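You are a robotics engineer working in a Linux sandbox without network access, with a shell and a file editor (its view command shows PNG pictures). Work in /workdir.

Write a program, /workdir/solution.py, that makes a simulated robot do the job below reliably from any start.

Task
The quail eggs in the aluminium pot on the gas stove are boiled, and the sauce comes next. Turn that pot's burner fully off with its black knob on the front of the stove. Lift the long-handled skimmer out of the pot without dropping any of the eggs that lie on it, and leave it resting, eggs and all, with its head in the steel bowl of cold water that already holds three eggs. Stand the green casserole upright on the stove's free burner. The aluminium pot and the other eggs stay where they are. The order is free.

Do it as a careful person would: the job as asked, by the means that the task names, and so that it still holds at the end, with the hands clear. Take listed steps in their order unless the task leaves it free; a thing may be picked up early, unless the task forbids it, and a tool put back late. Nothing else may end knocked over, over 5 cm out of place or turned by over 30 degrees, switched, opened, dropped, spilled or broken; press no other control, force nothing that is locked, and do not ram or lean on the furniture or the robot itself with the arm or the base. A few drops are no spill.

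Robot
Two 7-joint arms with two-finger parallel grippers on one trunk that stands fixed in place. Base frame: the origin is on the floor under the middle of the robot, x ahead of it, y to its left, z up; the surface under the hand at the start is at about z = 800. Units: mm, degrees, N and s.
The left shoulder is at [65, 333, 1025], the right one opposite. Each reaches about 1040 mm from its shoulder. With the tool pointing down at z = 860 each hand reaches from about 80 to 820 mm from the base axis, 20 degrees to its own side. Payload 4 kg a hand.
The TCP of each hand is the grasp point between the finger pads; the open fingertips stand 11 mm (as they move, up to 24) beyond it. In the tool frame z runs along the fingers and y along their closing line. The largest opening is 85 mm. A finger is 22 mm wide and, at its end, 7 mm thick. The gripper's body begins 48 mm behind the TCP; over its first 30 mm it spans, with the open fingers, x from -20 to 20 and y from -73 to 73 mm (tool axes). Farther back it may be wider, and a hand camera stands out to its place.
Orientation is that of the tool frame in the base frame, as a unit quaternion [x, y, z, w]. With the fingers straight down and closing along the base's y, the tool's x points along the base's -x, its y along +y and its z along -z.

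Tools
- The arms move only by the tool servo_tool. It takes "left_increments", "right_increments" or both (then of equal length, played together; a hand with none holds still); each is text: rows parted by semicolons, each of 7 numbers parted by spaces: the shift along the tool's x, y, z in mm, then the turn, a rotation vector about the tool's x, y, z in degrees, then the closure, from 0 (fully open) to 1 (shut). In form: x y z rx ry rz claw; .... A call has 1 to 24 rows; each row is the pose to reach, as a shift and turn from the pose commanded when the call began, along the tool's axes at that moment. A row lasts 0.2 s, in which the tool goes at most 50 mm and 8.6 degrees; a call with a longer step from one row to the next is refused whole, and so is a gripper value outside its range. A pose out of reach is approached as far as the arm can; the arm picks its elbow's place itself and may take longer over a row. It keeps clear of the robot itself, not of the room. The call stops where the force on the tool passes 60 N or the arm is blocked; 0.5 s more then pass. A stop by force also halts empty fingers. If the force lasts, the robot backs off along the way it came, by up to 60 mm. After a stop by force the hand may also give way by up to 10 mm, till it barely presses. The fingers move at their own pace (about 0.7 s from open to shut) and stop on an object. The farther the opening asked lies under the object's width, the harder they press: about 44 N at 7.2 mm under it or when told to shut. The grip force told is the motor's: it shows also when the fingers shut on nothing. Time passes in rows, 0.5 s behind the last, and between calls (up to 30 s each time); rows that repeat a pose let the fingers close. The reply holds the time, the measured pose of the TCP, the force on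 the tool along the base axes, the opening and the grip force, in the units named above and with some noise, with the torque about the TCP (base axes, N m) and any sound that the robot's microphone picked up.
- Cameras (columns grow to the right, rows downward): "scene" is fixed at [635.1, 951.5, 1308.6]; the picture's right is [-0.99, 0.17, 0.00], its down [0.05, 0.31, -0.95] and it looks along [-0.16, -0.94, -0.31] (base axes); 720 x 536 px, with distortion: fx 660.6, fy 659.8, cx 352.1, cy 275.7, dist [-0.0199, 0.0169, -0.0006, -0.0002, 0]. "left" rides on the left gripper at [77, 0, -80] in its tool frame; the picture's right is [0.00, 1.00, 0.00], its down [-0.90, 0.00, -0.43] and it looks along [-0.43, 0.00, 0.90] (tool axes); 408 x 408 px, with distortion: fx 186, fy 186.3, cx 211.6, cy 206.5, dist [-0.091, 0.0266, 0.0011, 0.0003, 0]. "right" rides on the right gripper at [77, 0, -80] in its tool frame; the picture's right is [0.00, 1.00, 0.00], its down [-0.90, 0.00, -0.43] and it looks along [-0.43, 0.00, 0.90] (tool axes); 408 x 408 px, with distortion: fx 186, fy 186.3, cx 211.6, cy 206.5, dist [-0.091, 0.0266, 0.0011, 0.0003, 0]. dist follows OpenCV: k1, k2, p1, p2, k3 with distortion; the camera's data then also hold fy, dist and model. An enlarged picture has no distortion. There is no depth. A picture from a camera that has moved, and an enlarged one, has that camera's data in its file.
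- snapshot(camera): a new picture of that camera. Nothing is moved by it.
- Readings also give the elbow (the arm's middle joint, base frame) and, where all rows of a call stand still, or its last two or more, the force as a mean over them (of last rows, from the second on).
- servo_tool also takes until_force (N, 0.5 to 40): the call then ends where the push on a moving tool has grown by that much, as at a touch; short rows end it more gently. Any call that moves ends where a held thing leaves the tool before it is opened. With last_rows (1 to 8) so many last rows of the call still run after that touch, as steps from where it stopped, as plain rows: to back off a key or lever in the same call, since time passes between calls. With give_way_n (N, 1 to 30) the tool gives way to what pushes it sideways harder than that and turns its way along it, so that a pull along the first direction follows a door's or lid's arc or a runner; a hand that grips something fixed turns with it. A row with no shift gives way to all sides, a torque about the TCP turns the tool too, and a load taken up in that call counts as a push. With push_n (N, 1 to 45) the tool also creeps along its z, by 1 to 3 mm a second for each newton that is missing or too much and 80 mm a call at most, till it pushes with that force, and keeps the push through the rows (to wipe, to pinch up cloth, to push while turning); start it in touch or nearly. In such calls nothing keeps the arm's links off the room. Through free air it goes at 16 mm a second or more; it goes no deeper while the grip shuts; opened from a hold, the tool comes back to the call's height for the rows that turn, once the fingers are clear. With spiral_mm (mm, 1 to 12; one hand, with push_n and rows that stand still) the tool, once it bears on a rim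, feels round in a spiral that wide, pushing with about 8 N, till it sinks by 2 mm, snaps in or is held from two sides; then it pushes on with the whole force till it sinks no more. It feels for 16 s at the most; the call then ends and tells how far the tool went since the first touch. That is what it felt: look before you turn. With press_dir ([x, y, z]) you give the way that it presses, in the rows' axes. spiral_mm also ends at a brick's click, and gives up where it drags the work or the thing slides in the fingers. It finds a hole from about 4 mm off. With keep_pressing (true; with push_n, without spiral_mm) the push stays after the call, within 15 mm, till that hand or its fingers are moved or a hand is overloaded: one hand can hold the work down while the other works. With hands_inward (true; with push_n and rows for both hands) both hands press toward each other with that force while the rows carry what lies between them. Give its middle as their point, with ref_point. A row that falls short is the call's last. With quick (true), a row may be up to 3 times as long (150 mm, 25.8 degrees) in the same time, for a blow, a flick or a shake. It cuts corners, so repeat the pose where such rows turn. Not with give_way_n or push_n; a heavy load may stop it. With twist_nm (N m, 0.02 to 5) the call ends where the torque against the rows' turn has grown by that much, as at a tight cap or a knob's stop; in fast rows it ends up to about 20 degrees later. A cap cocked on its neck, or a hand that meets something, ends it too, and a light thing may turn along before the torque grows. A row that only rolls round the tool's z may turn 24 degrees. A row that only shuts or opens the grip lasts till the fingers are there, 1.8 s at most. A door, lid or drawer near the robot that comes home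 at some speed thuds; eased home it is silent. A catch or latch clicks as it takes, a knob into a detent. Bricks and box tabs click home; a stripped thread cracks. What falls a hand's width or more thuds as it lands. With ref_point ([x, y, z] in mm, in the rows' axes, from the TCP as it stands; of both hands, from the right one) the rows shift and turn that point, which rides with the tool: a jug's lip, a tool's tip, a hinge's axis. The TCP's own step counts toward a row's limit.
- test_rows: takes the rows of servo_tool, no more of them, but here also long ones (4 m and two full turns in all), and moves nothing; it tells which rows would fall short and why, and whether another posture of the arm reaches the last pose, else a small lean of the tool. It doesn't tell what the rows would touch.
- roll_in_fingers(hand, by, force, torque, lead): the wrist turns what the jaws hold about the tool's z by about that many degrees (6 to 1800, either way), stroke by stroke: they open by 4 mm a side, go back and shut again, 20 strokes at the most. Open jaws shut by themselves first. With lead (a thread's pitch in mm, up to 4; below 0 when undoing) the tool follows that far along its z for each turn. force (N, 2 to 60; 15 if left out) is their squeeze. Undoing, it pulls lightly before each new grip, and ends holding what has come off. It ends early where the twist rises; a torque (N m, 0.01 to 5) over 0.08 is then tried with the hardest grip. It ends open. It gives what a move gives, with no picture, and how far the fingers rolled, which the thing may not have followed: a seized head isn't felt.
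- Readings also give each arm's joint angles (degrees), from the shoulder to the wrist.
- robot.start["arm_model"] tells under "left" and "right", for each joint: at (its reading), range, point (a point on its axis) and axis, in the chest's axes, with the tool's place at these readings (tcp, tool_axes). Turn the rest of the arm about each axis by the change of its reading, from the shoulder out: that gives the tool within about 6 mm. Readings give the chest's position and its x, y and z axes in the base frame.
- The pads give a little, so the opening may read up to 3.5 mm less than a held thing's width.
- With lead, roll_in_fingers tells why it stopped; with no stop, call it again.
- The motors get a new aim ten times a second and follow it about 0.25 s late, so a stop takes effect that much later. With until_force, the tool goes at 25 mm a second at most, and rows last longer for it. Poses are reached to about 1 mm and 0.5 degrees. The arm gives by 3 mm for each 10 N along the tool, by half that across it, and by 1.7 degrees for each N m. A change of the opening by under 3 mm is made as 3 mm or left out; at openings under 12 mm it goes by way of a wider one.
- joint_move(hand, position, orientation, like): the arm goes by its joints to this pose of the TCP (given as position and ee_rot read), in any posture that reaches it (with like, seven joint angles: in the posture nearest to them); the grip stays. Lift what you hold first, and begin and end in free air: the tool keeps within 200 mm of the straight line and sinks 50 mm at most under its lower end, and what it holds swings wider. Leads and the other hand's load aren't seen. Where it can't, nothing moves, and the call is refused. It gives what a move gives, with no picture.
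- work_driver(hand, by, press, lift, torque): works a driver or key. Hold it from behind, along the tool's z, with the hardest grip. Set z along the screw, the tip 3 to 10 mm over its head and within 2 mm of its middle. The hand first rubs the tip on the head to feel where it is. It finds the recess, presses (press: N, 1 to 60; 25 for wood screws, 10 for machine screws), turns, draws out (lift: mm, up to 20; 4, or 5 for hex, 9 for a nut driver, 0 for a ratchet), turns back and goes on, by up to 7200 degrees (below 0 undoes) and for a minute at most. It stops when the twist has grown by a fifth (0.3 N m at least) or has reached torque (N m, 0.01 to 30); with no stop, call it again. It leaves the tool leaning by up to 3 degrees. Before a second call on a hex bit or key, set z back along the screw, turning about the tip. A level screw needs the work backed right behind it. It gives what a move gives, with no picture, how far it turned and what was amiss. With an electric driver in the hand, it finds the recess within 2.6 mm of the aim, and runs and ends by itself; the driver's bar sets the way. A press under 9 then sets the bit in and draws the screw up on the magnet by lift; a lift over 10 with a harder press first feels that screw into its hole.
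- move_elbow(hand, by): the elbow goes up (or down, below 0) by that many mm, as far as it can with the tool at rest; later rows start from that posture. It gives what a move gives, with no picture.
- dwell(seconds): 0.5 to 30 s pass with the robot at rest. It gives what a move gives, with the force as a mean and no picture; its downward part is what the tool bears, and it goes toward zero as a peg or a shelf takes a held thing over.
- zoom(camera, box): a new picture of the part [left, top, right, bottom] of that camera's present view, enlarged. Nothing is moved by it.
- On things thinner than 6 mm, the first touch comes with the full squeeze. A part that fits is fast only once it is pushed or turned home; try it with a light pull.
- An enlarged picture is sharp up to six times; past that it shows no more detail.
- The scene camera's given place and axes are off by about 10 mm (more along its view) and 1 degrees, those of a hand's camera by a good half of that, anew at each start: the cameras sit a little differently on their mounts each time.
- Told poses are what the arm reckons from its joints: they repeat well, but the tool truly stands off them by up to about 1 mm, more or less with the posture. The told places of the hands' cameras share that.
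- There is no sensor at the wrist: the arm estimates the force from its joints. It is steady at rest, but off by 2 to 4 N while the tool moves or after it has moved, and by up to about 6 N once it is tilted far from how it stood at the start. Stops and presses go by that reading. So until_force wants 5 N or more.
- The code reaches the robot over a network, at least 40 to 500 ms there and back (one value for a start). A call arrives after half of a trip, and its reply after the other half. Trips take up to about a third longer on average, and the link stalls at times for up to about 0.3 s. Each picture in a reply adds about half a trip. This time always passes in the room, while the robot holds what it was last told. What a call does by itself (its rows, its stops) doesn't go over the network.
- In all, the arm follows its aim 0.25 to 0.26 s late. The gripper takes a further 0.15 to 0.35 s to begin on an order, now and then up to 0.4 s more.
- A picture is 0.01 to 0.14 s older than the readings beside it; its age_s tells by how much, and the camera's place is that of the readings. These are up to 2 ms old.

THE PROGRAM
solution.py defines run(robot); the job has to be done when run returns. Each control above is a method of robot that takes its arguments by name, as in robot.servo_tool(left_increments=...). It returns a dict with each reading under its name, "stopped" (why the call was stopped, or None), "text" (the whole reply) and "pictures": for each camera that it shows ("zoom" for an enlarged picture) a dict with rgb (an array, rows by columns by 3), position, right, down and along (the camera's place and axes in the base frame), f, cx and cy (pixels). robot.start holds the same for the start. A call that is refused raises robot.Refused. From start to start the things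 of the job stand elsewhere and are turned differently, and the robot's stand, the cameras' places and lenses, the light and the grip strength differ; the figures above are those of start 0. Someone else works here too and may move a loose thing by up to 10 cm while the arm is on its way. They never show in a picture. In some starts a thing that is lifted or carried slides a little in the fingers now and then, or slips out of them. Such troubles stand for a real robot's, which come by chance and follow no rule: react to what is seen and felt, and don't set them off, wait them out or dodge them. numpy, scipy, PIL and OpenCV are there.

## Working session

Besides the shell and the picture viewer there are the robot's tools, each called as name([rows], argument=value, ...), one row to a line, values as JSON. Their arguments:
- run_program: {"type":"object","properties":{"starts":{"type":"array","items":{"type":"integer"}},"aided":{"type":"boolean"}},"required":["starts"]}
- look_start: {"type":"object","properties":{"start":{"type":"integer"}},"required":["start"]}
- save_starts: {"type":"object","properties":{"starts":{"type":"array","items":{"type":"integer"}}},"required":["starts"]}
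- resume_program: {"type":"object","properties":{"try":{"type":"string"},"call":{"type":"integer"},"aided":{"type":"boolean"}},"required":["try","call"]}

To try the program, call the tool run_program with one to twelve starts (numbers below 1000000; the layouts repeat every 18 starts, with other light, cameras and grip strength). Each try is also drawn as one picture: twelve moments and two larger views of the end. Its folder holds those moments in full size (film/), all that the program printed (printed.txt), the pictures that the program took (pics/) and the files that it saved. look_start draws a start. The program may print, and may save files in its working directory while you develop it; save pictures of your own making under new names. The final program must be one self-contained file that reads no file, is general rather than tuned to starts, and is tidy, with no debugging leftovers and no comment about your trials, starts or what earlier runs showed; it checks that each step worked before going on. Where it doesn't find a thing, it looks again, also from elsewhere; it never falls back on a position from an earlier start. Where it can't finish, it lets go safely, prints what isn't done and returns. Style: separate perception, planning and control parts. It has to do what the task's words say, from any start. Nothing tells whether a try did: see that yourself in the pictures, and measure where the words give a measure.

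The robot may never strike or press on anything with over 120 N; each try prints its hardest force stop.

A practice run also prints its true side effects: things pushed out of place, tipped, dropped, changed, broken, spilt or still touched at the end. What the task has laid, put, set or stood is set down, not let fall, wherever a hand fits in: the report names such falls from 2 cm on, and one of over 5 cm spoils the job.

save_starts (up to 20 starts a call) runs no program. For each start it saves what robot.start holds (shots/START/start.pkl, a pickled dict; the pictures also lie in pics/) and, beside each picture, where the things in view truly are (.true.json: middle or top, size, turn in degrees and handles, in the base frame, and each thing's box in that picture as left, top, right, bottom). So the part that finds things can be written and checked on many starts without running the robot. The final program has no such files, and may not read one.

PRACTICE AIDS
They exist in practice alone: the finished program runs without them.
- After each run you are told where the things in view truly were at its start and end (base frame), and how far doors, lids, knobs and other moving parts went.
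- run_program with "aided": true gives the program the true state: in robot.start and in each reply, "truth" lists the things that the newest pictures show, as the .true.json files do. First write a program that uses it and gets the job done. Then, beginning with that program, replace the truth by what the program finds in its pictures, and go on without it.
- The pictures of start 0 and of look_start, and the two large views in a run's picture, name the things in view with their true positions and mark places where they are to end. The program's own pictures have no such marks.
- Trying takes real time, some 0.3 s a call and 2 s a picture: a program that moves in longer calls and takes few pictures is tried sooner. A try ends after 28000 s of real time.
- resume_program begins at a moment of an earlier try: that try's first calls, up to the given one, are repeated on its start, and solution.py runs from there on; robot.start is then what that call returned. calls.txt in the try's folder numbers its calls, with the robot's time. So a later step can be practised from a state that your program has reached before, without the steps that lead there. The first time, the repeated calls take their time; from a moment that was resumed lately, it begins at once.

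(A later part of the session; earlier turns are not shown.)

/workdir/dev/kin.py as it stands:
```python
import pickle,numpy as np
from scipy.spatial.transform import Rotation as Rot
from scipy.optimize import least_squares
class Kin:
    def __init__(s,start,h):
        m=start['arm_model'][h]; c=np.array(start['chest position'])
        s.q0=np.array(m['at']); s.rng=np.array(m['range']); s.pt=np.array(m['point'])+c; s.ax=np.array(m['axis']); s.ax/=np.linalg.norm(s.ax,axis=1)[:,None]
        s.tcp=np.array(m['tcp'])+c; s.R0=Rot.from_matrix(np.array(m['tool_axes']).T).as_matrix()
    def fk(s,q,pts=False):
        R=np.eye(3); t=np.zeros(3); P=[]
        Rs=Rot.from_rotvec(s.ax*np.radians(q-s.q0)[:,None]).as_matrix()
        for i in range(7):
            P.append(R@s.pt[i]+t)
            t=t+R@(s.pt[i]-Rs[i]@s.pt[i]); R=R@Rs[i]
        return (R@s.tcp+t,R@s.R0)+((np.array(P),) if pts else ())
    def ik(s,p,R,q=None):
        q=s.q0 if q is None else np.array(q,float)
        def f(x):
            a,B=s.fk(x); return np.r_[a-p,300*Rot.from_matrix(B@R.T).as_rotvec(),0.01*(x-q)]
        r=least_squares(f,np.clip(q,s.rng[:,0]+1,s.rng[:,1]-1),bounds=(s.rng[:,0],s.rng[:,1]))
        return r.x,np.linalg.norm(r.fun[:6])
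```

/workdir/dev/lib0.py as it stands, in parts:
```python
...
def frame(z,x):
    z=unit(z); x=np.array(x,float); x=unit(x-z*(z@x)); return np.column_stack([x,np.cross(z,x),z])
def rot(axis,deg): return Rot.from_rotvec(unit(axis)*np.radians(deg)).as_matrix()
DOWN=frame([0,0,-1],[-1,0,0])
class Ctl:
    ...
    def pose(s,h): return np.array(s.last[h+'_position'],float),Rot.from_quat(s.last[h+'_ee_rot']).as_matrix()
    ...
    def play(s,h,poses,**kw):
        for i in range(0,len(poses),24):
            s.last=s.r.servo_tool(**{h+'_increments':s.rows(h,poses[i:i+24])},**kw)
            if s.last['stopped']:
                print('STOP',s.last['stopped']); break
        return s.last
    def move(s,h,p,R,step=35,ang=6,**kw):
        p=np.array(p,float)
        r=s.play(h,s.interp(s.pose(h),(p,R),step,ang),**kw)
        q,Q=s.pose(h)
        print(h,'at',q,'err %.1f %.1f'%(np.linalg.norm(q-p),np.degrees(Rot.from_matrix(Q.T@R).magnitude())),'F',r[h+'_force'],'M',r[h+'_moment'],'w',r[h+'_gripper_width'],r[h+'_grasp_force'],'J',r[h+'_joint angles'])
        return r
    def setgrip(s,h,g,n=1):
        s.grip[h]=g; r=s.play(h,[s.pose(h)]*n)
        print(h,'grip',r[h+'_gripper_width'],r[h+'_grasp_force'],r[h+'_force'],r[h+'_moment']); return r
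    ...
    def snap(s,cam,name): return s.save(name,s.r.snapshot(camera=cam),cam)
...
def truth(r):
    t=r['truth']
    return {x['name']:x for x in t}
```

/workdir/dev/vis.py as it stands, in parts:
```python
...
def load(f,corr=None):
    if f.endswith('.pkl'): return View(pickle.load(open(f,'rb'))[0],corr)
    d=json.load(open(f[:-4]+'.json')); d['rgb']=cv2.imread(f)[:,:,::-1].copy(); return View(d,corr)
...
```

View /workdir/dev/m.jpg

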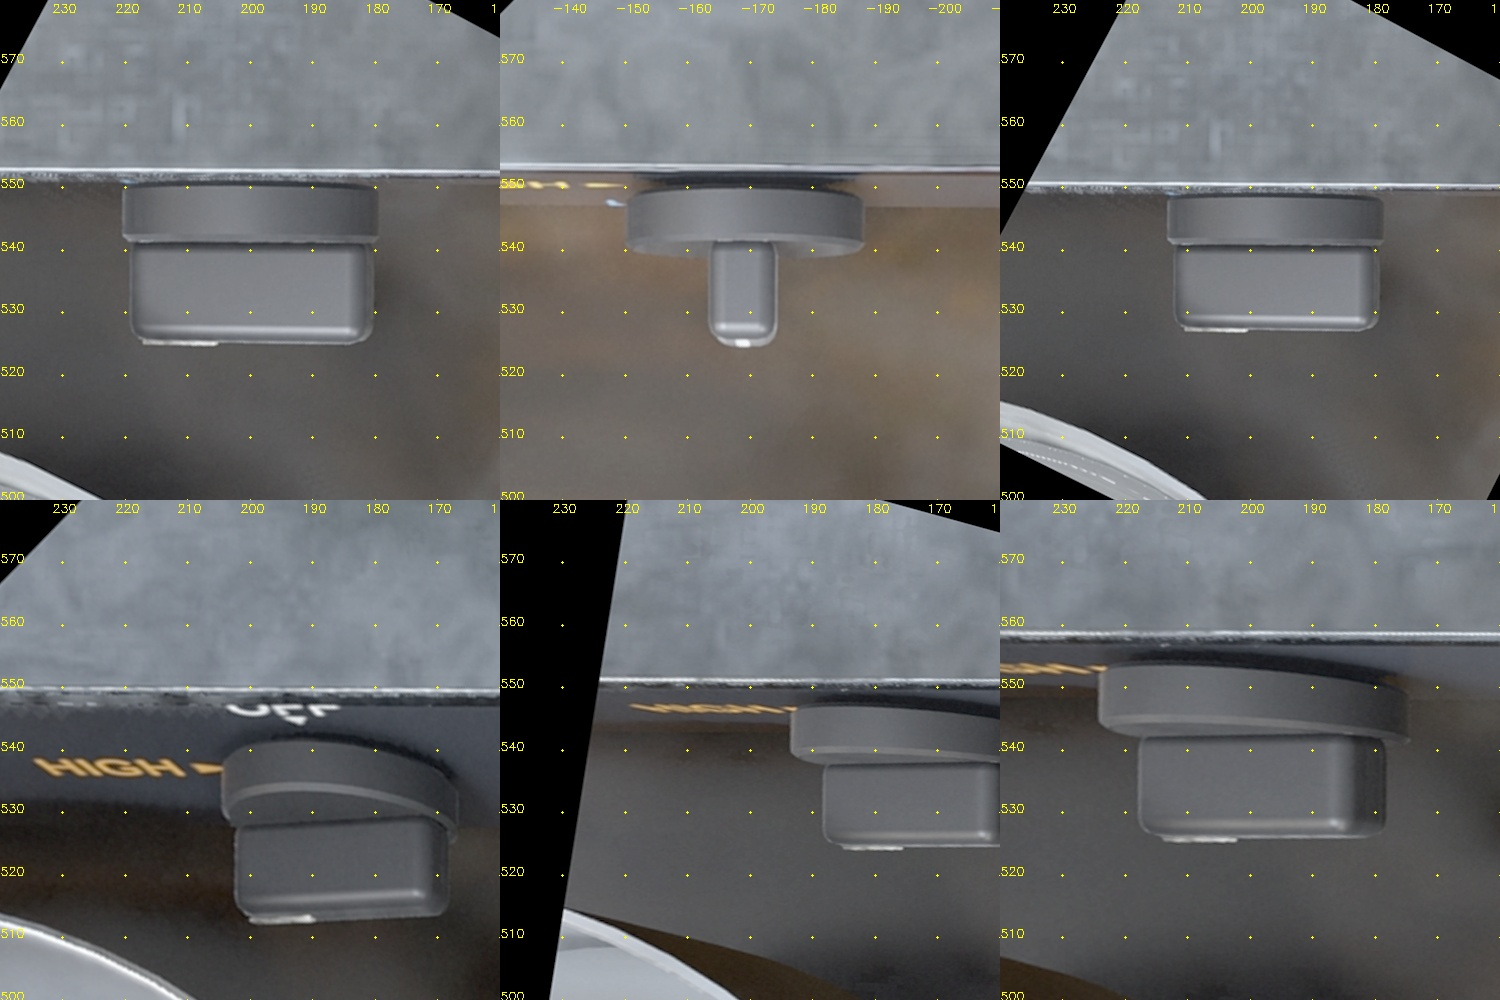

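View /workdir/dev/m2.jpg

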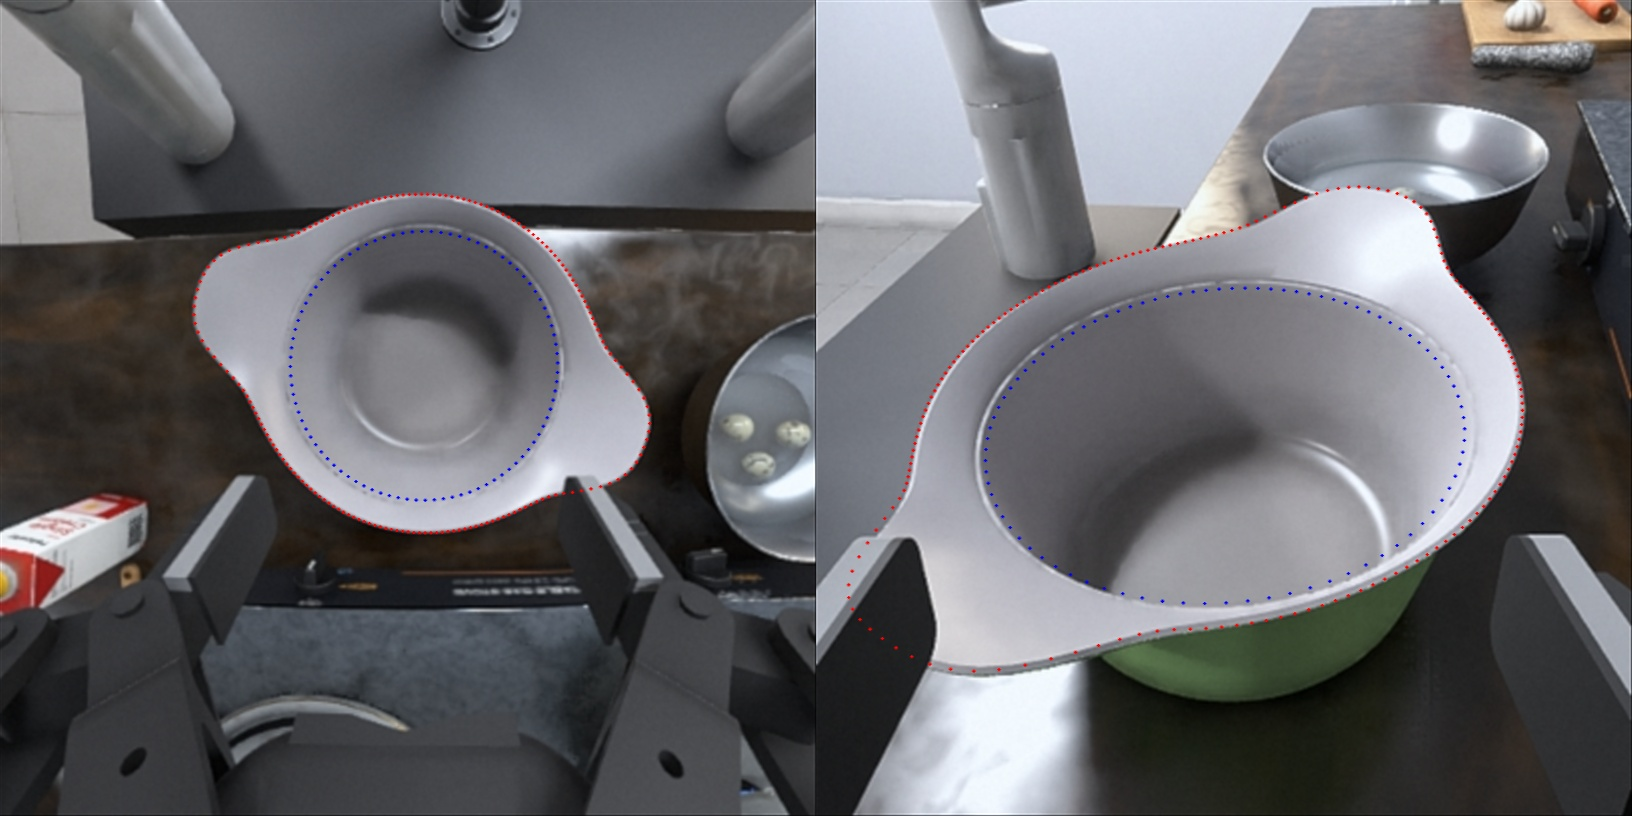

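```bash
cd /workdir; cat > dev/e4.py <<'E'
def tr(c,name):
    r=c.r.snapshot(camera='left')
    for t in r['truth']:
        if t['name']==name: print('   TRUE',{k:v for k,v in t.items() if k in('centre','now','yaw','tilt','foot_top_z')})
def run(robot):
    c=Ctl(robot); T=truth(robot.start)
    k=np.array(T['left burner knob']['centre'])+[-13,0,0]
    c.grip['left']=1-36/85
    c.move('left',k+[0,6,120],DOWN)
    c.move('left',k+[0,6,42],DOWN,step=15)
    c.snap('left','k0')
    for z in (30,24,18,12,6):
        c.move('left',k+[0,6,z],DOWN,step=3); tr(c,'left burner knob')
    c.grip['left']=1-24/85
    c.move('left',k+[0,0,6],DOWN,step=2); tr(c,'left burner knob')
    c.grip['left']=1-16/85
    c.move('left',k+[0,0,6],DOWN,step=2); tr(c,'left burner knob')
    c.setgrip('left',1-7/85);print(c.last['text']); tr(c,'left burner knob')
    for a in (2,4,6):
        Q=rot([1,0,0],a)
        c.move('left',k+Q@[0,0,6],Q@DOWN,ang=1); tr(c,'left burner knob')
    c.setgrip('left',1-30/85); tr(c,'left burner knob')
    c.move('left',k+[0,0,150],DOWN,step=15); tr(c,'left burner knob')
E
cat dev/lib0.py dev/e4.py > solution.py
```

```text
(no output)
```

run_program(starts=[4], aided=true)

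```text
start 4: the program ran to its end; ended at 26 s after 29 calls; force stops 0; side effects: none; picture: runs/006_start4/film.png
truly, at the start (base frame, mm): left burner knob middle [539.0, 200.0, 851.0], turned to 100.0 degrees (shut 0.0, open 160.0); skimmer middle [735.0, 113.0, 1042.0], turned -121.0 degrees; steel bowl middle [406.0, 215.0, 843.0], turned -5.0 degrees; green casserole middle [380.0, -220.0, 865.0], turned -90.0 degrees; right burner top [765.0, -168.0, 928.0], turned -90.0 degrees; right burner knob middle [539.0, -168.0, 851.0], turned to 0.0 degrees (shut 0.0, open 160.0); lid middle [510.0, -400.0, 931.0], turned -100.0 degrees; single cream carton middle [510.0, -400.0, 866.0], turned -100.0 degrees; quail egg middle [758.0, 222.0, 981.0], turned 59.0 degrees; aluminium pot middle [765.0, 200.0, 984.0], turned -90.0 degrees; burner cap middle [765.0, -168.0, 908.0], turned -90.0 degrees; pan support middle [772.0, -178.0, 910.0], turned -54.0 degrees; quail egg middle [777.0, 247.0, 985.0], turned 59.0 degrees; quail egg middle [772.0, 196.0, 975.0], turned 122.0 degrees; quail egg middle [787.0, 220.0, 975.0], turned -60.0 degrees; quail egg middle [795.0, 177.0, 979.0], turned -162.0 degrees
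truly, at the end (base frame, mm): left burner knob middle [539.0, 200.0, 851.0], turned to 0.0 degrees (shut 0.0, open 160.0); skimmer middle [735.0, 113.0, 1042.0], turned -121.0 degrees; steel bowl middle [406.0, 215.0, 843.0], turned -5.0 degrees; green casserole middle [380.0, -220.0, 865.0], turned -90.0 degrees; right burner top [765.0, -168.0, 928.0], turned -90.0 degrees; aluminium pot middle [765.0, 200.0, 984.0], turned -90.0 degrees; burner cap middle [765.0, 200.0, 908.0], turned -90.0 degrees; pan support middle [765.0, 187.0, 910.0], turned -90.0 degrees; right burner knob middle [539.0, -168.0, 851.0], turned to 0.0 degrees (shut 0.0, open 160.0); gas stove middle [736.0, 10.0, 855.0], turned -90.0 degrees; lid middle [510.0, -400.0, 931.0], turned -100.0 degrees; single cream carton middle [510.0, -400.0, 866.0], turned -100.0 degrees; burner cap middle [765.0, -168.0, 908.0], turned -90.0 degrees; pan support middle [772.0, -178.0, 910.0], turned -54.0 degrees
truly, parts that move: left burner knob turns from 0 (shut) to 160 (open) degrees: 100 at the start, -0 to 100 on the way, 0 at the end; right burner knob turns from 0 (shut) to 160 (open) degrees: 0 at the start, 0 to 0 on the way, 0 at the end
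.9, 93.3, 25.4, 55.2, 143.4]
   TRUE {'centre': [539.0, 200.0, 851.0], 'now': 24.7}
left at [526.4 205.5 857.8] err 1.0 0.4 F [-0.4, -1.5, 1.4] M [0.24, -0.06, 0.19] w 36.0 0.0 J [-5.8, 39.7, -33.1, 94.2, 25.7, 53.7, 143.7]
   TRUE {'centre': [539.0, 200.0, 851.0], 'now': 24.7}
left at [526.  200.  857.1] err 0.1 0.3 F [-1.4, 0.5, 1.2] M [0.05, -0.21, 0.17] w 24.0 0.0 J [-5.0, 39.9, -32.9, 94.0, 25.6, 53.6, 142.7]
   TRUE {'centre': [539.0, 200.0, 851.0], 'now': 19.1}
left at [526.1 200.1 857.2] err 0.2 0.4 F [-1.5, -0.2, 1.3] M [0.24, -0.26, 0.06] w 16.3 1.1 J [-5.1, 40.2, -33.0, 93.5, 25.4, 54.3, 143.0]
   TRUE {'centre': [539.0, 200.0, 851.0], 'now': 9.3}
left grip 10.8 14.4 [-0.7, -0.8, 0.7] [0.25, -0.09, 0.07]
t: 16.1
left_position: [526.0, 200.0, 857.3]
left_ee_rot: [-0.001, 1.0, 0.0, -0.003]
left_force: [-0.7, -0.8, 0.7]
left_mean force: [-1.09, -0.48, 0.96]
left_moment: [0.25, -0.09, 0.07]
left_gripper_width: 10.8
left_grasp_force: 14.4
left_joint angles: [-5.0, 40.2, -33.0, 93.4, 25.4, 54.4, 143.0]
left_elbow: [327.0, 360.1, 1349.0]
right_position: [434.9, -149.7, 1141.1]
right_ee_rot: [0.0, 1.0, 0.0, 0.0]
right_force: [-0.3, 0.6, 1.1]
right_mean force: [-0.28, 0.49, 1.03]
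right_moment: [-0.08, -0.14, 0.04]
right_gripper_width: 85.2
right_grasp_force: 0.0
right_joint angles: [0.8, 17.3, -36.2, 71.8, 10.2, 94.0, 144.9]
right_elbow: [181.9, -334.9, 1428.1]
left joints allow a turn about the tool's z of: [60.0, -360.0]
chest position: [0.1, -0.0, 1024.8]
chest axes: [[1.0, 0.0, 0.0], [0.0, 1.0, 0.0], [0.0, 0.0, 1.0]]
   TRUE {'centre': [539.0, 200.0, 851.0], 'now': 0.4}
left at [525.9 199.8 857.3] err 0.3 1.1 F [-2.1, 0.5, 2.4] M [-0.36, -0.14, 0.07] w 11.2 15.2 J [-4.1, 40.2, -32.5, 93.2, 26.0, 54.9, 142.2]
   TRUE {'centre': [539.0, 200.0, 851.0], 'now': -0.0}
left at [526.  199.6 856.5] err 0.5 0.5 F [-2.3, 0.4, 2.9] M [-0.58, -0.27, 0.15] w 12.8 19.5 J [-1.5, 40.1, -31.0, 93.0, 27.7, 55.8, 139.9]
   TRUE {'centre': [539.0, 200.0, 851.0], 'now': -0.0}
left at [526.1 199.5 856.7] err 0.3 0.1 F [-2.0, 1.0, 0.5] M [-0.98, -0.17, 0.14] w 14.4 23.4 J [0.9, 40.3, -29.7, 92.1, 29.0, 57.6, 138.2]
   TRUE {'centre': [539.0, 200.0, 851.0], 'now': -0.0}
left grip 30.0 0.1 [-1.0, -0.7, 1.7] [0.22, -0.12, -0.05]
   TRUE {'centre': [539.0, 200.0, 851.0], 'now': 0.0}
left at [ 526.7  199.6 1001.5] err 0.9 0.5 F [-0.3, -0.5, -0.9] M [0.28, -0.05, 0.07] w 30.0 0.2 J [-6.5, 30.8, -36.8, 79.8, 18.6, 75.8, 148.7]
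   TRUE {'centre': [539.0, 200.0, 851.0], 'now': 0.0}
```

```bash
cd /workdir; head -12 runs/006_start4/printed.txt | cut -c1-200
cat > dev/e5.py <<'E'
def tr(c,name,cam='scene'):
    r=c.r.snapshot(camera=cam)
    for t in r['truth']:
        if t['name']==name:
            print('   TRUE',{k:v for k,v in t.items() if k in('centre','now','yaw','tilt','foot_top_z')}); return t
def run(robot):
    c=Ctl(robot); T=truth(robot.start); h='right'
    cas=T['green casserole']; cc=np.r_[cas['centre'][:2],800]; b=np.array(T['right burner']['top'])
    def grasp(cc,phi,lean=20):
        n=np.array([np.cos(np.radians(phi)),np.sin(np.radians(phi)),0]); t=np.array([-n[1],n[0],0])
        z=-(n*np.sin(np.radians(lean))+np.array([0,0,1])*np.cos(np.radians(lean)))
        return cc+n*106+[0,0,97],frame(z,t)
    phi=(cas['yaw']+90-90)%180+180 if 0 else (cas['yaw']+90-110)%180+110
    print('phi',phi)
    p,R=grasp(cc,phi)
    c.move('left',[330,450,1150],DOWN@rot([0,0,1],-40))
    c.grip[h]=1-50/85
    c.move(h,p-R[:,2]*120,R)
    c.move(h,p,R,step=15)
    c.snap('right','g0')
    c.setgrip(h,1); c.snap('right','g1'); tr(c,'green casserole')
    r=c.r.dwell(seconds=1); print(r['right_force'],r['right_moment'])
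    c.move(h,p+[0,0,40],R,step=5); c.snap('right','g2'); tr(c,'green casserole')
    r=c.r.dwell(seconds=3); print(r['right_force'],r['right_moment']); tr(c,'green casserole')
    c.move(h,p+[0,0,190],R,step=15); tr(c,'green casserole')
    p,R=grasp(b,180)
    c.move(h,p+[-60,-60,50],R,step=20); tr(c,'green casserole')
    c.move(h,p+[0,0,50],R,step=20); tr(c,'green casserole'); c.snap('right','g3')
    c.move(h,p+[0,0,-5],R,step=3,until_force=6); print(c.last['text']); tr(c,'green casserole')
    c.setgrip(h,1-50/85); tr(c,'green casserole')
    p,R=c.pose(h); c.move(h,p-R[:,2]*120,R,step=15); tr(c,'green casserole')
E
cat dev/lib0.py dev/e5.py > solution.py
python3 - <<'E'
import sys; sys.path.insert(0,'dev')
from kin import *; from lib0 import *
np.set_printoptions(precision=1,suppress=True)
st=pickle.load(open('shots/0/start.pkl','rb'))
K=Kin(st,'right')
def grasp(cc,phi,lean=20,s=1):
        n=np.array([np.cos(np.radians(phi)),np.sin(np.radians(phi)),0]); t=np.array([-n[1],n[0],0])
        z=-(n*np.sin(np.radians(lean))+np.array([0,0,1])*np.cos(np.radians(lean)))
        return np.array(cc)+n*106+[0,0,97],frame(z,s*t)
for s in (1,-1):
  for cc,phi in [((380,-220,800),180),((380,-220,800),0),((299,-312,800),182),((316,-153,800),192),((328,-230,800),270),((328,-230,800),90),((412,-176,800),270),((352,-67,800),160),((765,-168,928),180),((815,-218,978),180),((815,-168,978),180),((815,-168,978),160),((815,-168,978),270)]:
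    q=np.array([20,20,0,90,0,70,-s*90+(phi-180)*0.5-30.]); q,e=K.ik(*grasp(cc,phi,20,s),q); print(s,cc,phi,q,round(e,1))
E
```

```text
left at [525.8 205.6 970.5] err 0.7 0.1 F [-1.2, -0.6, 2.2] M [0.08, -0.06, 0.16] w 36.0 0.0 J [-7.6, 31.9, -36.6, 84.3, 19.6, 70.3, 148.5]
left at [526.2 206.6 893.3] err 0.7 0.1 F [-1.5, -1.9, 1.1] M [0.43, -0.2, 0.18] w 36.0 0.1 J [-6.6, 36.9, -34.4, 91.5, 23.4, 58.9, 145.3]
left at [525.7 205.7 882. ] err 1.1 0.1 F [0.0, 0.2, 3.1] M [0.14, 0.1, 0.14] w 36.0 0.1 J [-6.3, 37.8, -34.0, 92.5, 24.1, 57.2, 144.7]
   TRUE {'centre': [539.0, 200.0, 851.0], 'now': 99.9}
left at [525.6 204.7 875. ] err 1.4 0.5 F [-1.4, -3.0, 3.3] M [0.13, -0.16, 0.16] w 36.4 1.4 J [-6.5, 38.3, -33.9, 93.2, 24.2, 55.8, 144.4]
   TRUE {'centre': [539.0, 200.0, 851.0], 'now': 75.3}
left at [526.  206.7 868.9] err 0.7 0.2 F [-1.4, -2.4, 3.4] M [0.09, -0.3, 0.04] w 36.4 1.2 J [-6.2, 38.8, -33.5, 93.5, 24.9, 55.2, 144.0]
   TRUE {'centre': [539.0, 200.0, 851.0], 'now': 47.2}
left at [526.1 207.1 861.8] err 1.6 0.6 F [-1.0, -0.8, 0.6] M [0.2, -0.19, 0.02] w 36.0 0.0 J [-5.4, 39.6, -32.9, 93.3, 25.4, 55.2, 143.4]
   TRUE {'centre': [539.0, 200.0, 851.0], 'now': 24.7}
left at [526.4 205.5 857.8] err 1.0 0.4 F [-0.4, -1.5, 1.4] M [0.24, -0.06, 0.19] w 36.0 0.0 J [-5.8, 39.7, -33.1, 94.2, 25.7, 53.7, 143.7]
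   TRUE {'centre': [539.0, 200.0, 851.0], 'now': 24.7}
1 (380, -220, 800) 180 [ -38.6   -9.6  -71.2  145.     4.9   22.5 -128. ] 8.2
1 (380, -220, 800) 0 [  45.9   81.9  117.6  113.7  -61.4  117.  -175. ] 167.2
1 (299, -312, 800) 182 [-74.1 -42.9 -28.  145.  -31.4  68.  -26.4] 65.1
1 (316, -153, 800) 192 [ -15.5  -15.3  -66.4  145.    -2.5   27.5 -128. ] 15.2
1 (328, -230, 800) 270 [-25.5  13.3  -3.  128.5 -23.9  48.7  40. ] 0.0
1 (328, -230, 800) 90 [  97.9   57.4   90.7  109.3  -38.5   77.8 -175. ] 0.0
1 (412, -176, 800) 270 [-26.6  22.  -22.2 116.9 -16.5  45.9  17.7] 0.0
1 (352, -67, 800) 160 [ 113.1   24.9   51.8  120.2    0.9   41.7 -175. ] 0.0
1 (765, -168, 928) 180 [  18.6   30.4    1.    72.8    6.5   57.9 -110.4] 0.0
1 (815, -218, 978) 180 [  11.9   34.8    0.8   56.     3.6   69.6 -102. ] 0.0
1 (815, -168, 978) 180 [  17.1   36.8    1.4   52.3    4.8   71.6 -106.8] 0.0
1 (815, -168, 978) 160 [  25.    43.7    6.9   39.6    8.2   81.7 -130.8] 0.0
1 (815, -168, 978) 270 [  -1.9   64.4  129.7    2.  -151.1  107.2   -6.4] 68.0
-1 (380, -220, 800) 180 [-38.6  -9.6 -71.2 145.    5.   22.4  51.9] 8.1
-1 (380, -220, 800) 0 [ 22.1  40.8  18.5  80.6 -14.1  80.9 -90.9] 0.0
-1 (299, -312, 800) 182 [-74.  -42.9 -28.  145.  -31.4  68.  153.6] 65.0
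-1 (316, -153, 800) 192 [-15.5 -15.3 -66.4 145.   -2.4  27.5  52. ] 15.1
-1 (328, -230, 800) 270 [-75.4  31.7 -72.3 127.1  14.4  45.2 175. ] 0.0
-1 (328, -230, 800) 90 [ 56.   25.7   9.4 107.9  10.7  61.9 -53.3] 0.0
-1 (412, -176, 800) 270 [-47.7  30.3 -53.  116.2   5.4  44.1 175. ] 0.0
-1 (352, -67, 800) 160 [ 72.   19.3  -2.9 118.8  29.   47.4 -25.6] 0.0
-1 (765, -168, 928) 180 [18.6 30.4  1.  72.8  6.5 57.9 69.6] 0.0
-1 (815, -218, 978) 180 [11.9 34.8  0.8 56.   3.6 69.6 78. ] 0.0
-1 (815, -168, 978) 180 [17.1 36.9  1.4 52.3  4.8 71.6 73.2] 0.0
-1 (815, -168, 978) 160 [25.  43.7  6.9 39.5  8.2 81.7 49.3] 0.0
-1 (815, -168, 978) 270 [  -2.3   65.6 -175.     2.   153.1  106.3  172.4] 68.0
```

```bash
cd /workdir; cat > dev/e5.py <<'E'
def tr(c,name,cam='scene'):
    r=c.r.snapshot(camera=cam)
    for t in r['truth']:
        if t['name']==name:
            print('   TRUE',{k:v for k,v in t.items() if k in('centre','now','yaw','tilt','foot_top_z')}); return t
def grasp(cc,phi,lean=20):
    n=np.array([np.cos(np.radians(phi)),np.sin(np.radians(phi)),0]); t=np.array([-n[1],n[0],0])
    z=-(n*np.sin(np.radians(lean))+np.array([0,0,1])*np.cos(np.radians(lean)))
    return cc+n*106+[0,0,97],frame(z,t)
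def run(robot):
    c=Ctl(robot); T=truth(robot.start); h='right'
    cas=T['green casserole']; cc=np.r_[cas['centre'][:2],800]; b=np.array(T['right burner']['top'])
    phi=(cas['yaw']+90+135)%180-135
    print('phi',phi)
    p,R=grasp(cc,phi)
    c.move('left',[330,450,1150],DOWN@rot([0,0,1],-40))
    c.grip[h]=1-50/85
    c.move(h,p-R[:,2]*120,R)
    c.move(h,p,R,step=15)
    c.snap('right','g0')
    c.setgrip(h,1); c.snap('right','g1'); tr(c,'green casserole')
    r=c.r.dwell(seconds=1); print(r['right_force'],r['right_moment'])
    c.move(h,p+[0,0,40],R,step=5); c.snap('right','g2'); tr(c,'green casserole')
    r=c.r.dwell(seconds=3); print(r['right_force'],r['right_moment']); tr(c,'green casserole')
    c.move(h,p+[0,0,190],R,step=15); tr(c,'green casserole')
    a=cc+[0,0,190]; e=np.array([560,-260,990.])
    c.play(h,[grasp(a+(e-a)*t,phi+(-180-phi)*t) for t in np.linspace(0,1,40)[1:]]); print(c.last['text'])
    p,R=grasp(b,180)
    c.move(h,p+[-20,-60,50],R,step=20); tr(c,'green casserole')
    c.move(h,p+[0,0,40],R,step=20); tr(c,'green casserole'); c.snap('right','g3')
    c.move(h,p+[0,0,-5],R,step=3,until_force=6); print(c.last['text']); tr(c,'green casserole')
    c.setgrip(h,1-50/85); tr(c,'green casserole')
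    p,R=c.pose(h); c.move(h,p-R[:,2]*120,R,step=15); tr(c,'green casserole')
E
cat dev/lib0.py dev/e5.py > solution.py
```

```text
(no output)
```

run_program(starts=[4], aided=true)

```text
start 4: the program ran to its end; ended at 47 s after 28 calls; force stops 0; side effects: none; picture: runs/007_start4/film.png
truly, at the start (base frame, mm): left burner knob middle [539.0, 200.0, 851.0], turned to 100.0 degrees (shut 0.0, open 160.0); skimmer middle [735.0, 113.0, 1042.0], turned -121.0 degrees; steel bowl middle [406.0, 215.0, 843.0], turned -5.0 degrees; green casserole middle [380.0, -220.0, 865.0], turned -90.0 degrees; right burner top [765.0, -168.0, 928.0], turned -90.0 degrees; right burner knob middle [539.0, -168.0, 851.0], turned to 0.0 degrees (shut 0.0, open 160.0); lid middle [510.0, -400.0, 931.0], turned -100.0 degrees; single cream carton middle [510.0, -400.0, 866.0], turned -100.0 degrees; quail egg middle [758.0, 222.0, 981.0], turned 59.0 degrees; aluminium pot middle [765.0, 200.0, 984.0], turned -90.0 degrees; burner cap middle [765.0, -168.0, 908.0], turned -90.0 degrees; pan support middle [772.0, -178.0, 910.0], turned -54.0 degrees; quail egg middle [777.0, 247.0, 985.0], turned 59.0 degrees; quail egg middle [772.0, 196.0, 975.0], turned 122.0 degrees; quail egg middle [787.0, 220.0, 975.0], turned -60.0 degrees; quail egg middle [795.0, 177.0, 979.0], turned -162.0 degrees
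truly, at the end (base frame, mm): left burner knob middle [539.0, 200.0, 851.0], turned to 100.0 degrees (shut 0.0, open 160.0); skimmer middle [735.0, 113.0, 1042.0], turned -121.0 degrees; steel bowl middle [406.0, 215.0, 843.0], turned -5.0 degrees; green casserole middle [765.0, -169.0, 993.0], turned 90.0 degrees; right burner top [765.0, -168.0, 928.0], turned -90.0 degrees; burner cap middle [765.0, -168.0, 908.0], turned -90.0 degrees; pan support middle [772.0, -178.0, 910.0], turned -54.0 degrees; right burner knob middle [539.0, -168.0, 851.0], turned to 0.0 degrees (shut 0.0, open 160.0); lid middle [510.0, -400.0, 931.0], turned -100.0 degrees; gas stove middle [736.0, 10.0, 855.0], turned -90.0 degrees; single cream carton middle [510.0, -400.0, 866.0], turned -100.0 degrees; wooden spatula middle [710.0, -400.0, 806.0], turned -2.0 degrees; quail egg middle [795.0, 177.0, 979.0], turned -162.0 degrees; aluminium pot middle [765.0, 200.0, 984.0], turned -90.0 degrees; quail egg middle [772.0, 196.0, 975.0], turned 122.0 degrees; quail egg middle [758.0, 222.0, 981.0], turned 59.0 degrees
truly, parts that move: left burner knob turns from 0 (shut) to 160 (open) degrees: 100 at the start, 100 to 100 on the way, 100 at the end; right burner knob turns from 0 (shut) to 160 (open) degrees: 0 at the start, 0 to 0 on the way, 0 at the end
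oint angles: [-1.2, -1.6, -14.3, 104.1, 4.9, 57.3, -104.9]
right_elbow: [46.0, -334.8, 1445.3]
right joints allow a turn about the tool's z of: [70.0, -280.0]
chest position: [0.2, -0.1, 1024.8]
chest axes: [[1.0, 0.0, -0.0001], [0.0, 1.0, 0.0001], [0.0001, -0.0001, 1.0]]
right at [ 641.  -229.1 1074.9] err 2.3 0.4 F [2.1, 0.2, -7.6] M [-0.15, 1.16, -0.07] w 10.8 28.9 J [5.4, 25.0, -10.4, 72.9, 10.3, 63.3, -107.7]
   TRUE {'centre': [739.0, -230.0, 1019.0], 'yaw': 90.0, 'tilt': 13, 'foot_top_z': [928.0, 1109.0]}
right at [ 659.2 -168.4 1065. ] err 0.4 0.1 F [0.3, -1.1, -7.7] M [0.06, 0.82, 0.01] w 10.8 28.6 J [12.9, 29.8, -9.3, 66.9, 12.8, 65.1, -113.8]
   TRUE {'centre': [757.0, -169.0, 1009.0], 'yaw': 90.0, 'tilt': 13, 'foot_top_z': [918.0, 1100.0]}
STOP stopped in row 16 (right hand): the force on the tool changed by as much as was asked; the commanded pose now lies on the row's line, as far along as the tool got
right at [ 659.2 -169.3 1027.7] err 7.8 1.0 F [1.8, 1.7, -3.1] M [-0.31, 0.79, -0.03] w 5.5 28.3 J [13.1, 30.1, -8.5, 73.6, 13.4, 57.2, -115.2]
t: 41.8
left_position: [329.7, 450.0, 1149.7]
left_ee_rot: [-0.342, 0.94, -0.001, -0.002]
left_force: [0.1, -0.4, 0.3]
left_moment: [0.17, 0.01, 0.11]
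left_gripper_width: 85.2
left_grasp_force: 0.1
left_joint angles: [-42.0, -2.1, -16.7, 89.5, -0.6, 92.7, 165.3]
left_elbow: [42.9, 322.8, 1445.1]
right_position: [659.2, -169.3, 1027.7]
right_ee_rot: [-0.695, 0.696, -0.129, 0.129]
right_force: [1.8, 1.7, -3.1]
right_moment: [-0.31, 0.79, -0.03]
right_gripper_width: 5.5
right_grasp_force: 28.3
right_joint angles: [13.1, 30.1, -8.5, 73.6, 13.4, 57.2, -115.2]
right_elbow: [266.1, -288.1, 1389.1]
right joints allow a turn about the tool's z of: [100.0, -320.0]
chest position: [0.2, -0.0, 1024.8]
chest axes: [[1.0, 0.0, -0.0001], [0.0, 1.0, 0.0], [0.0001, 0.0, 1.0]]
stopped in row 16 (right hand): the force on the tool changed by as much as was asked; the commanded pose now lies on the row's line, as far along as the tool got
   TRUE {'centre': [766.0, -169.0, 994.0], 'yaw': 90.0, 'tilt': 0, 'foot_top_z': [928.0, 1059.0]}
right grip 49.6 0.0 [0.7, 0.5, 2.7] [-0.2, 0.34, -0.15]
   TRUE {'centre': [765.0, -169.0, 993.0], 'yaw': 90.0, 'tilt': 0, 'foot_top_z': [928.0, 1059.0]}
right at [ 617.9 -168.5 1140.3] err 0.7 0.0 F [1.3, 0.5, 0.7] M [-0.09, 0.27, -0.21] w 49.6 0.0 J [14.5, 23.8, -8.5, 62.6, 11.0, 75.5, -113.0]
   TRUE {'centre': [765.0, -169.0, 993.0], 'yaw': 90.0, 'tilt': 0, 'foot_top_z': [928.0, 1059.0]}
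```

```bash
cd /workdir; grep -v -E '^(left_|chest|right_(ee|elb|grip|gras))' runs/007_start4/printed.txt | cut -c1-200; ls runs/007_start4/pics | grep scene.png | tr '\n' ' '
```

```text
phi 0.0
left at [ 329.5  450.8 1149.8] err 1.0 0.2 F [-0.6, -1.2, 1.8] M [0.17, 0.0, 0.12] w 85.2 0.1 J [-42.1, -2.0, -16.7, 89.4, -0.7, 92.7, 165.3]
right at [ 527.  -219.8 1009.4] err 0.4 0.2 F [-0.5, 1.4, 0.7] M [-0.19, -0.12, 0.01] w 50.4 0.0 J [5.1, 41.2, -12.7, 57.5, 3.0, 101.4, 73.8]
right at [ 486.  -220.2  896.7] err 0.4 0.1 F [1.8, 1.3, 2.3] M [-0.16, -0.06, 0.06] w 50.4 0.1 J [4.0, 41.2, -13.3, 79.7, 3.5, 79.4, 73.1]
right grip 5.5 27.5 [-0.1, 1.3, 2.4] [-0.15, -0.27, 0.09]
   TRUE {'centre': [380.0, -220.0, 866.0], 'yaw': -90.0, 'tilt': 0, 'foot_top_z': [800.0, 931.0]}
[-0.3, 1.4, 2.6] [-0.16, -0.24, 0.08]
right at [ 487.9 -220.3  937.1] err 1.9 0.2 F [0.7, 0.4, -7.3] M [-0.12, -0.7, -0.03] w 10.8 28.9 J [3.7, 38.7, -13.8, 76.2, 3.0, 85.1, 73.2]
   TRUE {'centre': [390.0, -220.0, 881.0], 'yaw': -90.0, 'tilt': 14, 'foot_top_z': [789.0, 972.0]}
[0.2, 0.0, -7.7] [-0.03, -0.78, -0.03]
   TRUE {'centre': [389.0, -220.0, 882.0], 'yaw': -90.0, 'tilt': 13, 'foot_top_z': [791.0, 972.0]}
right at [ 485.7 -219.1 1086.7] err 1.0 0.3 F [0.5, -0.2, -7.0] M [0.11, -0.79, 0.0] w 10.8 28.2 J [4.8, 34.0, -14.5, 56.5, 2.1, 109.7, 72.1]
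   TRUE {'centre': [387.0, -219.0, 1031.0], 'yaw': -90.0, 'tilt': 13, 'foot_top_z': [941.0, 1122.0]}
t: 32.2
right_position: [453.8, -259.2, 1087.7]
right_force: [-0.1, -0.4, -6.7]
right_moment: [-0.02, 0.82, -0.08]
right_joint angles: [-1.2, -1.6, -14.3, 104.1, 4.9, 57.3, -104.9]
right joints allow a turn about the tool's z of: [70.0, -280.0]
right at [ 641.  -229.1 1074.9] err 2.3 0.4 F [2.1, 0.2, -7.6] M [-0.15, 1.16, -0.07] w 10.8 28.9 J [5.4, 25.0, -10.4, 72.9, 10.3, 63.3, -107.7]
   TRUE {'centre': [739.0, -230.0, 1019.0], 'yaw': 90.0, 'tilt': 13, 'foot_top_z': [928.0, 1109.0]}
right at [ 659.2 -168.4 1065. ] err 0.4 0.1 F [0.3, -1.1, -7.7] M [0.06, 0.82, 0.01] w 10.8 28.6 J [12.9, 29.8, -9.3, 66.9, 12.8, 65.1, -113.8]
   TRUE {'centre': [757.0, -169.0, 1009.0], 'yaw': 90.0, 'tilt': 13, 'foot_top_z': [918.0, 1100.0]}
STOP stopped in row 16 (right hand): the force on the tool changed by as much as was asked; the commanded pose now lies on the row's line, as far along as the tool got
right at [ 659.2 -169.3 1027.7] err 7.8 1.0 F [1.8, 1.7, -3.1] M [-0.31, 0.79, -0.03] w 5.5 28.3 J [13.1, 30.1, -8.5, 73.6, 13.4, 57.2, -115.2]
t: 41.8
right_position: [659.2, -169.3, 1027.7]
right_force: [1.8, 1.7, -3.1]
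right_moment: [-0.31, 0.79, -0.03]
right_joint angles: [13.1, 30.1, -8.5, 73.6, 13.4, 57.2, -115.2]
right joints allow a turn about the tool's z of: [100.0, -320.0]
stopped in row 16 (right hand): the force on the tool changed by as much as was asked; the commanded pose now lies on the row's line, as far along as the tool got
   TRUE {'centre': [766.0, -169.0, 994.0], 'yaw': 90.0, 'tilt': 0, 'foot_top_z': [928.0, 1059.0]}
right grip 49.6 0.0 [0.7, 0.5, 2.7] [-0.2, 0.34, -0.15]
   TRUE {'centre': [765.0, -169.0, 993.0], 'yaw': 90.0, 'tilt': 0, 'foot_top_z': [928.0, 1059.0]}
right at [ 617.9 -168.5 1140.3] err 0.7 0.0 F [1.3, 0.5, 0.7] M [-0.09, 0.27, -0.21] w 49.6 0.0 J [14.5, 23.8, -8.5, 62.6, 11.0, 75.5, -113.0]
   TRUE {'centre': [765.0, -169.0, 993.0], 'yaw': 90.0, 'tilt': 0, 'foot_top_z': [928.0, 1059.0]}
000_scene.png 008_scene.png 012_scene.png 014_scene.png 016_scene.png 022_scene.png 024_scene.png 027_scene.png 029_scene.png 031_scene.png 
```

View /workdir/runs/007_start4/film.png

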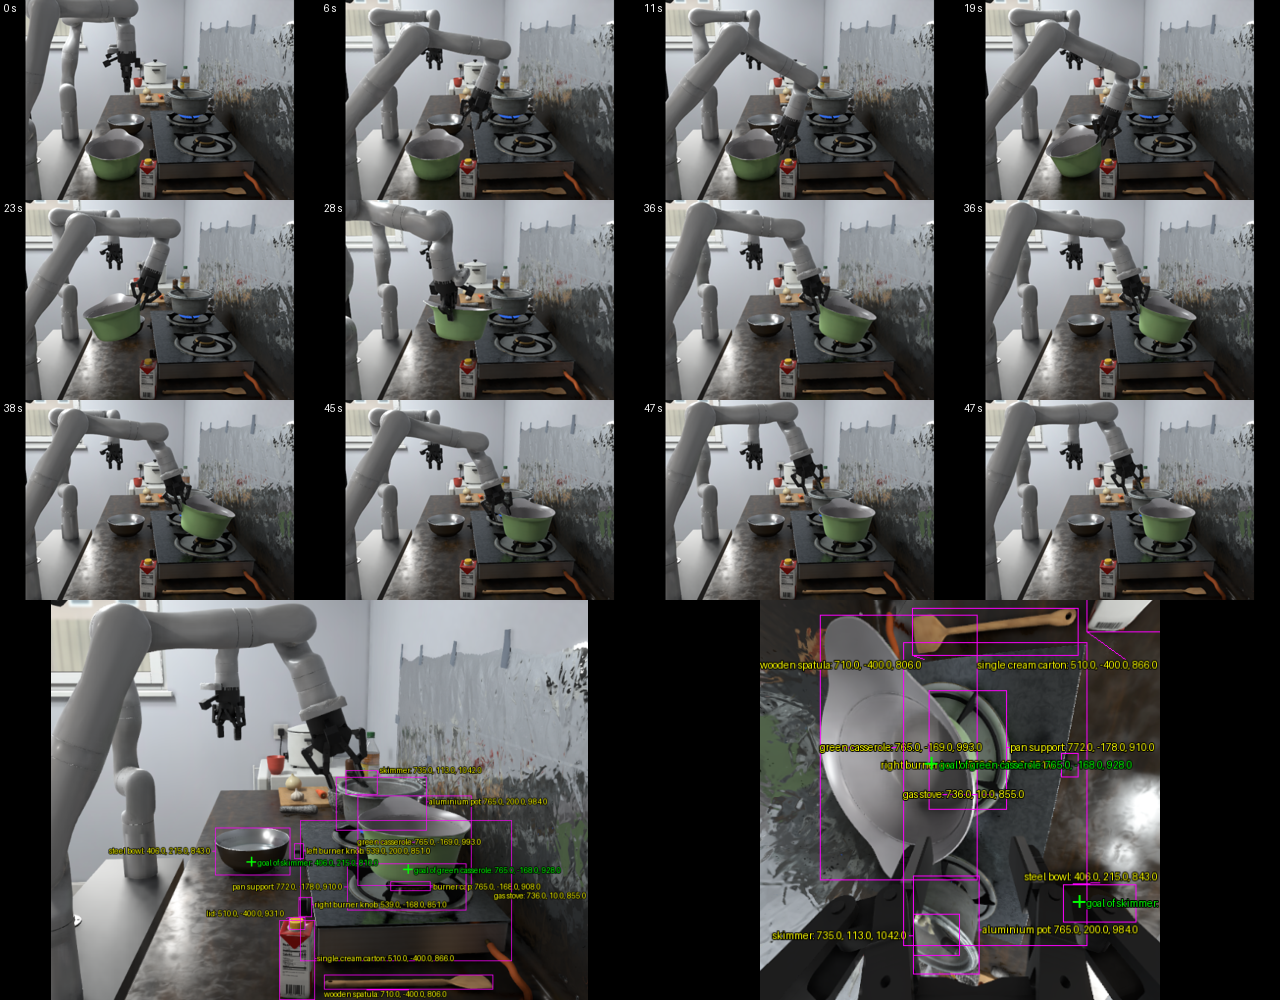

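```bash
cd /workdir; python3 - <<'E'
import sys; sys.path.insert(0,'dev')
from kin import *; from lib0 import *
np.set_printoptions(precision=0,suppress=True)
st=pickle.load(open('shots/0/start.pkl','rb'))
K=Kin(st,'right')
def sk(head,psi,pitch,s,off=0):
    u=np.array([np.cos(np.radians(psi)),np.sin(np.radians(psi)),0]); w=np.array([-u[1],u[0],0]); Z=np.array([0,0,1.])
    Q=rot(w,pitch)
    a=Q@(u*np.cos(np.radians(25.5))+Z*np.sin(np.radians(25.5)))
    p=np.array(head)+Q@(u*262+Z*153)
    return p,frame(-a,s*w)
def ik(p,R,q):
    # elbow up preference
    best=None
    for q3 in (-30,0,30):
        x=np.array(q,float); x[2]=q3
        x,e=K.ik(p,R,x); z=K.fk(x,True)[2][3,2]
        if best is None or (e<1,z)>(best[1]<1,best[2]): best=(x,e,z)
    return best
for s in (1,-1):
  print('s',s)
  for head,psi,pitch in [((794,212,956),-121,0),((794,212,1070),-121,0),((844,162,1070),-121,0),((844,212,1070),-121,0),((794,262,1070),-121,0),((406,215,1070),-90,0),((406,215,830),-90,12),((406,215,830),-105,12),((315,22,830),-90,12),((315,22,830),-70,12),((315,22,1000),-70,0),((335,109,830),-90,12),((335,109,830),-75,12),((374,371,830),-90,12),((314,266,830),-90,12),((314,266,830),-75,12),((418,305,830),-90,12)]:
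    p,R=sk(head,psi,pitch,s)
    q=np.array([-10,20,0,100,-70,60,30.-s*90+ (0 if psi>-115 else -30)]); q,e,z=ik(p,R,q); print(head,psi,p,q,round(e,1),round(z))
E
```

```text
s 1
(794, 212, 956) -121 [ 659.  -13. 1109.] [ 16.  27.   9.  94. -87.  47.  18.] 0.0 1400
(794, 212, 1070) -121 [ 659.  -13. 1223.] [ 13.  21.   6.  80. -68.  50.  -7.] 0.0 1417
(844, 162, 1070) -121 [ 709.  -63. 1223.] [  8.  27.   8.  70. -69.  59.  -7.] 0.0 1398
(844, 212, 1070) -121 [ 709.  -13. 1223.] [ 13.  28.   7.  69. -67.  54. -10.] 0.0 1395
(794, 262, 1070) -121 [ 659.   37. 1223.] [ 18.  23.   4.  78. -66.  45. -11.] 0.0 1412
(406, 215, 1070) -90 [ 406.  -47. 1223.] [  8.   6.   8. 100. -66.  84.  15.] 0.0 1443
(406, 215, 830) -90 [406. -73. 925.] [ -8.  48.  -1. 125. -81.  77.  83.] 0.0 1309
(406, 215, 830) -105 [331. -63. 925.] [ -52.   86.  -72.  145. -167.   14.  175.] 26.8 1062
(315, 22, 830) -90 [ 315. -266.  925.] [-53.  49. -13. 125. -42.  75.  78.] 0.0 1304
(315, 22, 830) -70 [ 414. -249.  925.] [-33.  56. -15.  95. -39.  91.  61.] 0.0 1262
(315, 22, 1000) -70 [ 405. -224. 1153.] [-20.  25.  -0.  88. -48. 112.  40.] 0.0 1407
(335, 109, 830) -90 [ 335. -179.  925.] [-37.  48. -11. 132. -59.  70.  85.] 0.0 1308
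(335, 109, 830) -75 [ 410. -169.  925.] [-27.  53. -15. 106. -50.  80.  65.] 0.0 1281
(374, 371, 830) -90 [374.  83. 925.] [  20.   47.    0.  128. -108.   75.   86.] 0.0 1311
(314, 266, 830) -90 [314. -22. 925.] [ -2.  48.  -4. 143. -94.  74. 101.] 0.0 1305
(314, 266, 830) -75 [389. -12. 925.] [ -4.  50. -11. 114. -72.  73.  72.] 0.0 1295
(418, 305, 830) -90 [418.  17. 925.] [ 11.  48.   6. 123. -96.  80.  80.] 0.0 1307
s -1
(794, 212, 956) -121 [ 659.  -13. 1109.] [-23.  38. -55.  92. -44.  19. 175.] 0.0 1359
(794, 212, 1070) -121 [ 659.  -13. 1223.] [ 13.  21.   6.  80. -68.  50. 173.] 0.0 1417
(844, 162, 1070) -121 [ 709.  -63. 1223.] [  8.  27.   8.  70. -69.  59. 173.] 0.0 1398
(844, 212, 1070) -121 [ 709.  -13. 1223.] [ 13.  28.   7.  69. -67.  54. 170.] 0.0 1395
(794, 262, 1070) -121 [ 659.   37. 1223.] [ 18.  23.   4.  78. -66.  45. 169.] 0.0 1412
(406, 215, 1070) -90 [ 406.  -47. 1223.] [-59.  27. -86.  99. -39.  58. 175.] 0.0 1404
(406, 215, 830) -90 [406. -73. 925.] [-52.  87. -78. 124.  13.  18. 175.] 0.0 1053
(406, 215, 830) -105 [331. -63. 925.] [163. -50. 175. 145.  89. -73. 105.] 33.4 1294
(315, 22, 830) -90 [ 315. -266.  925.] [-88.  93. -84. 124.  20.  54. 175.] 0.0 1012
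(315, 22, 830) -70 [ 414. -249.  925.] [-61.  97. -91.  94.  21.  78. 175.] 0.0 980
(315, 22, 1000) -70 [ 405. -224. 1153.] [-60.  55. -90.  86.  -9.  85. 175.] 0.0 1269
(335, 109, 830) -90 [ 335. -179.  925.] [102. -89. 101. 134.  19.  34. 175.] 0.0 1037
(335, 109, 830) -75 [ 410. -169.  925.] [-58.  93. -86. 105.  18.  58. 175.] 0.0 1007
(374, 371, 830) -90 [374.  83. 925.] [-25.  85. -76. 127.   9. -11. 172.] 0.0 1071
(314, 266, 830) -90 [314. -22. 925.] [133. -85. 107. 144.  14.  -8. 175.] 0.0 1067
(314, 266, 830) -75 [389. -12. 925.] [-39.  89. -81. 113.  14.  31. 175.] 0.0 1040
(418, 305, 830) -90 [418.  17. 925.] [-37.  86. -77. 122.   9.   5. 175.] 0.0 1062
```

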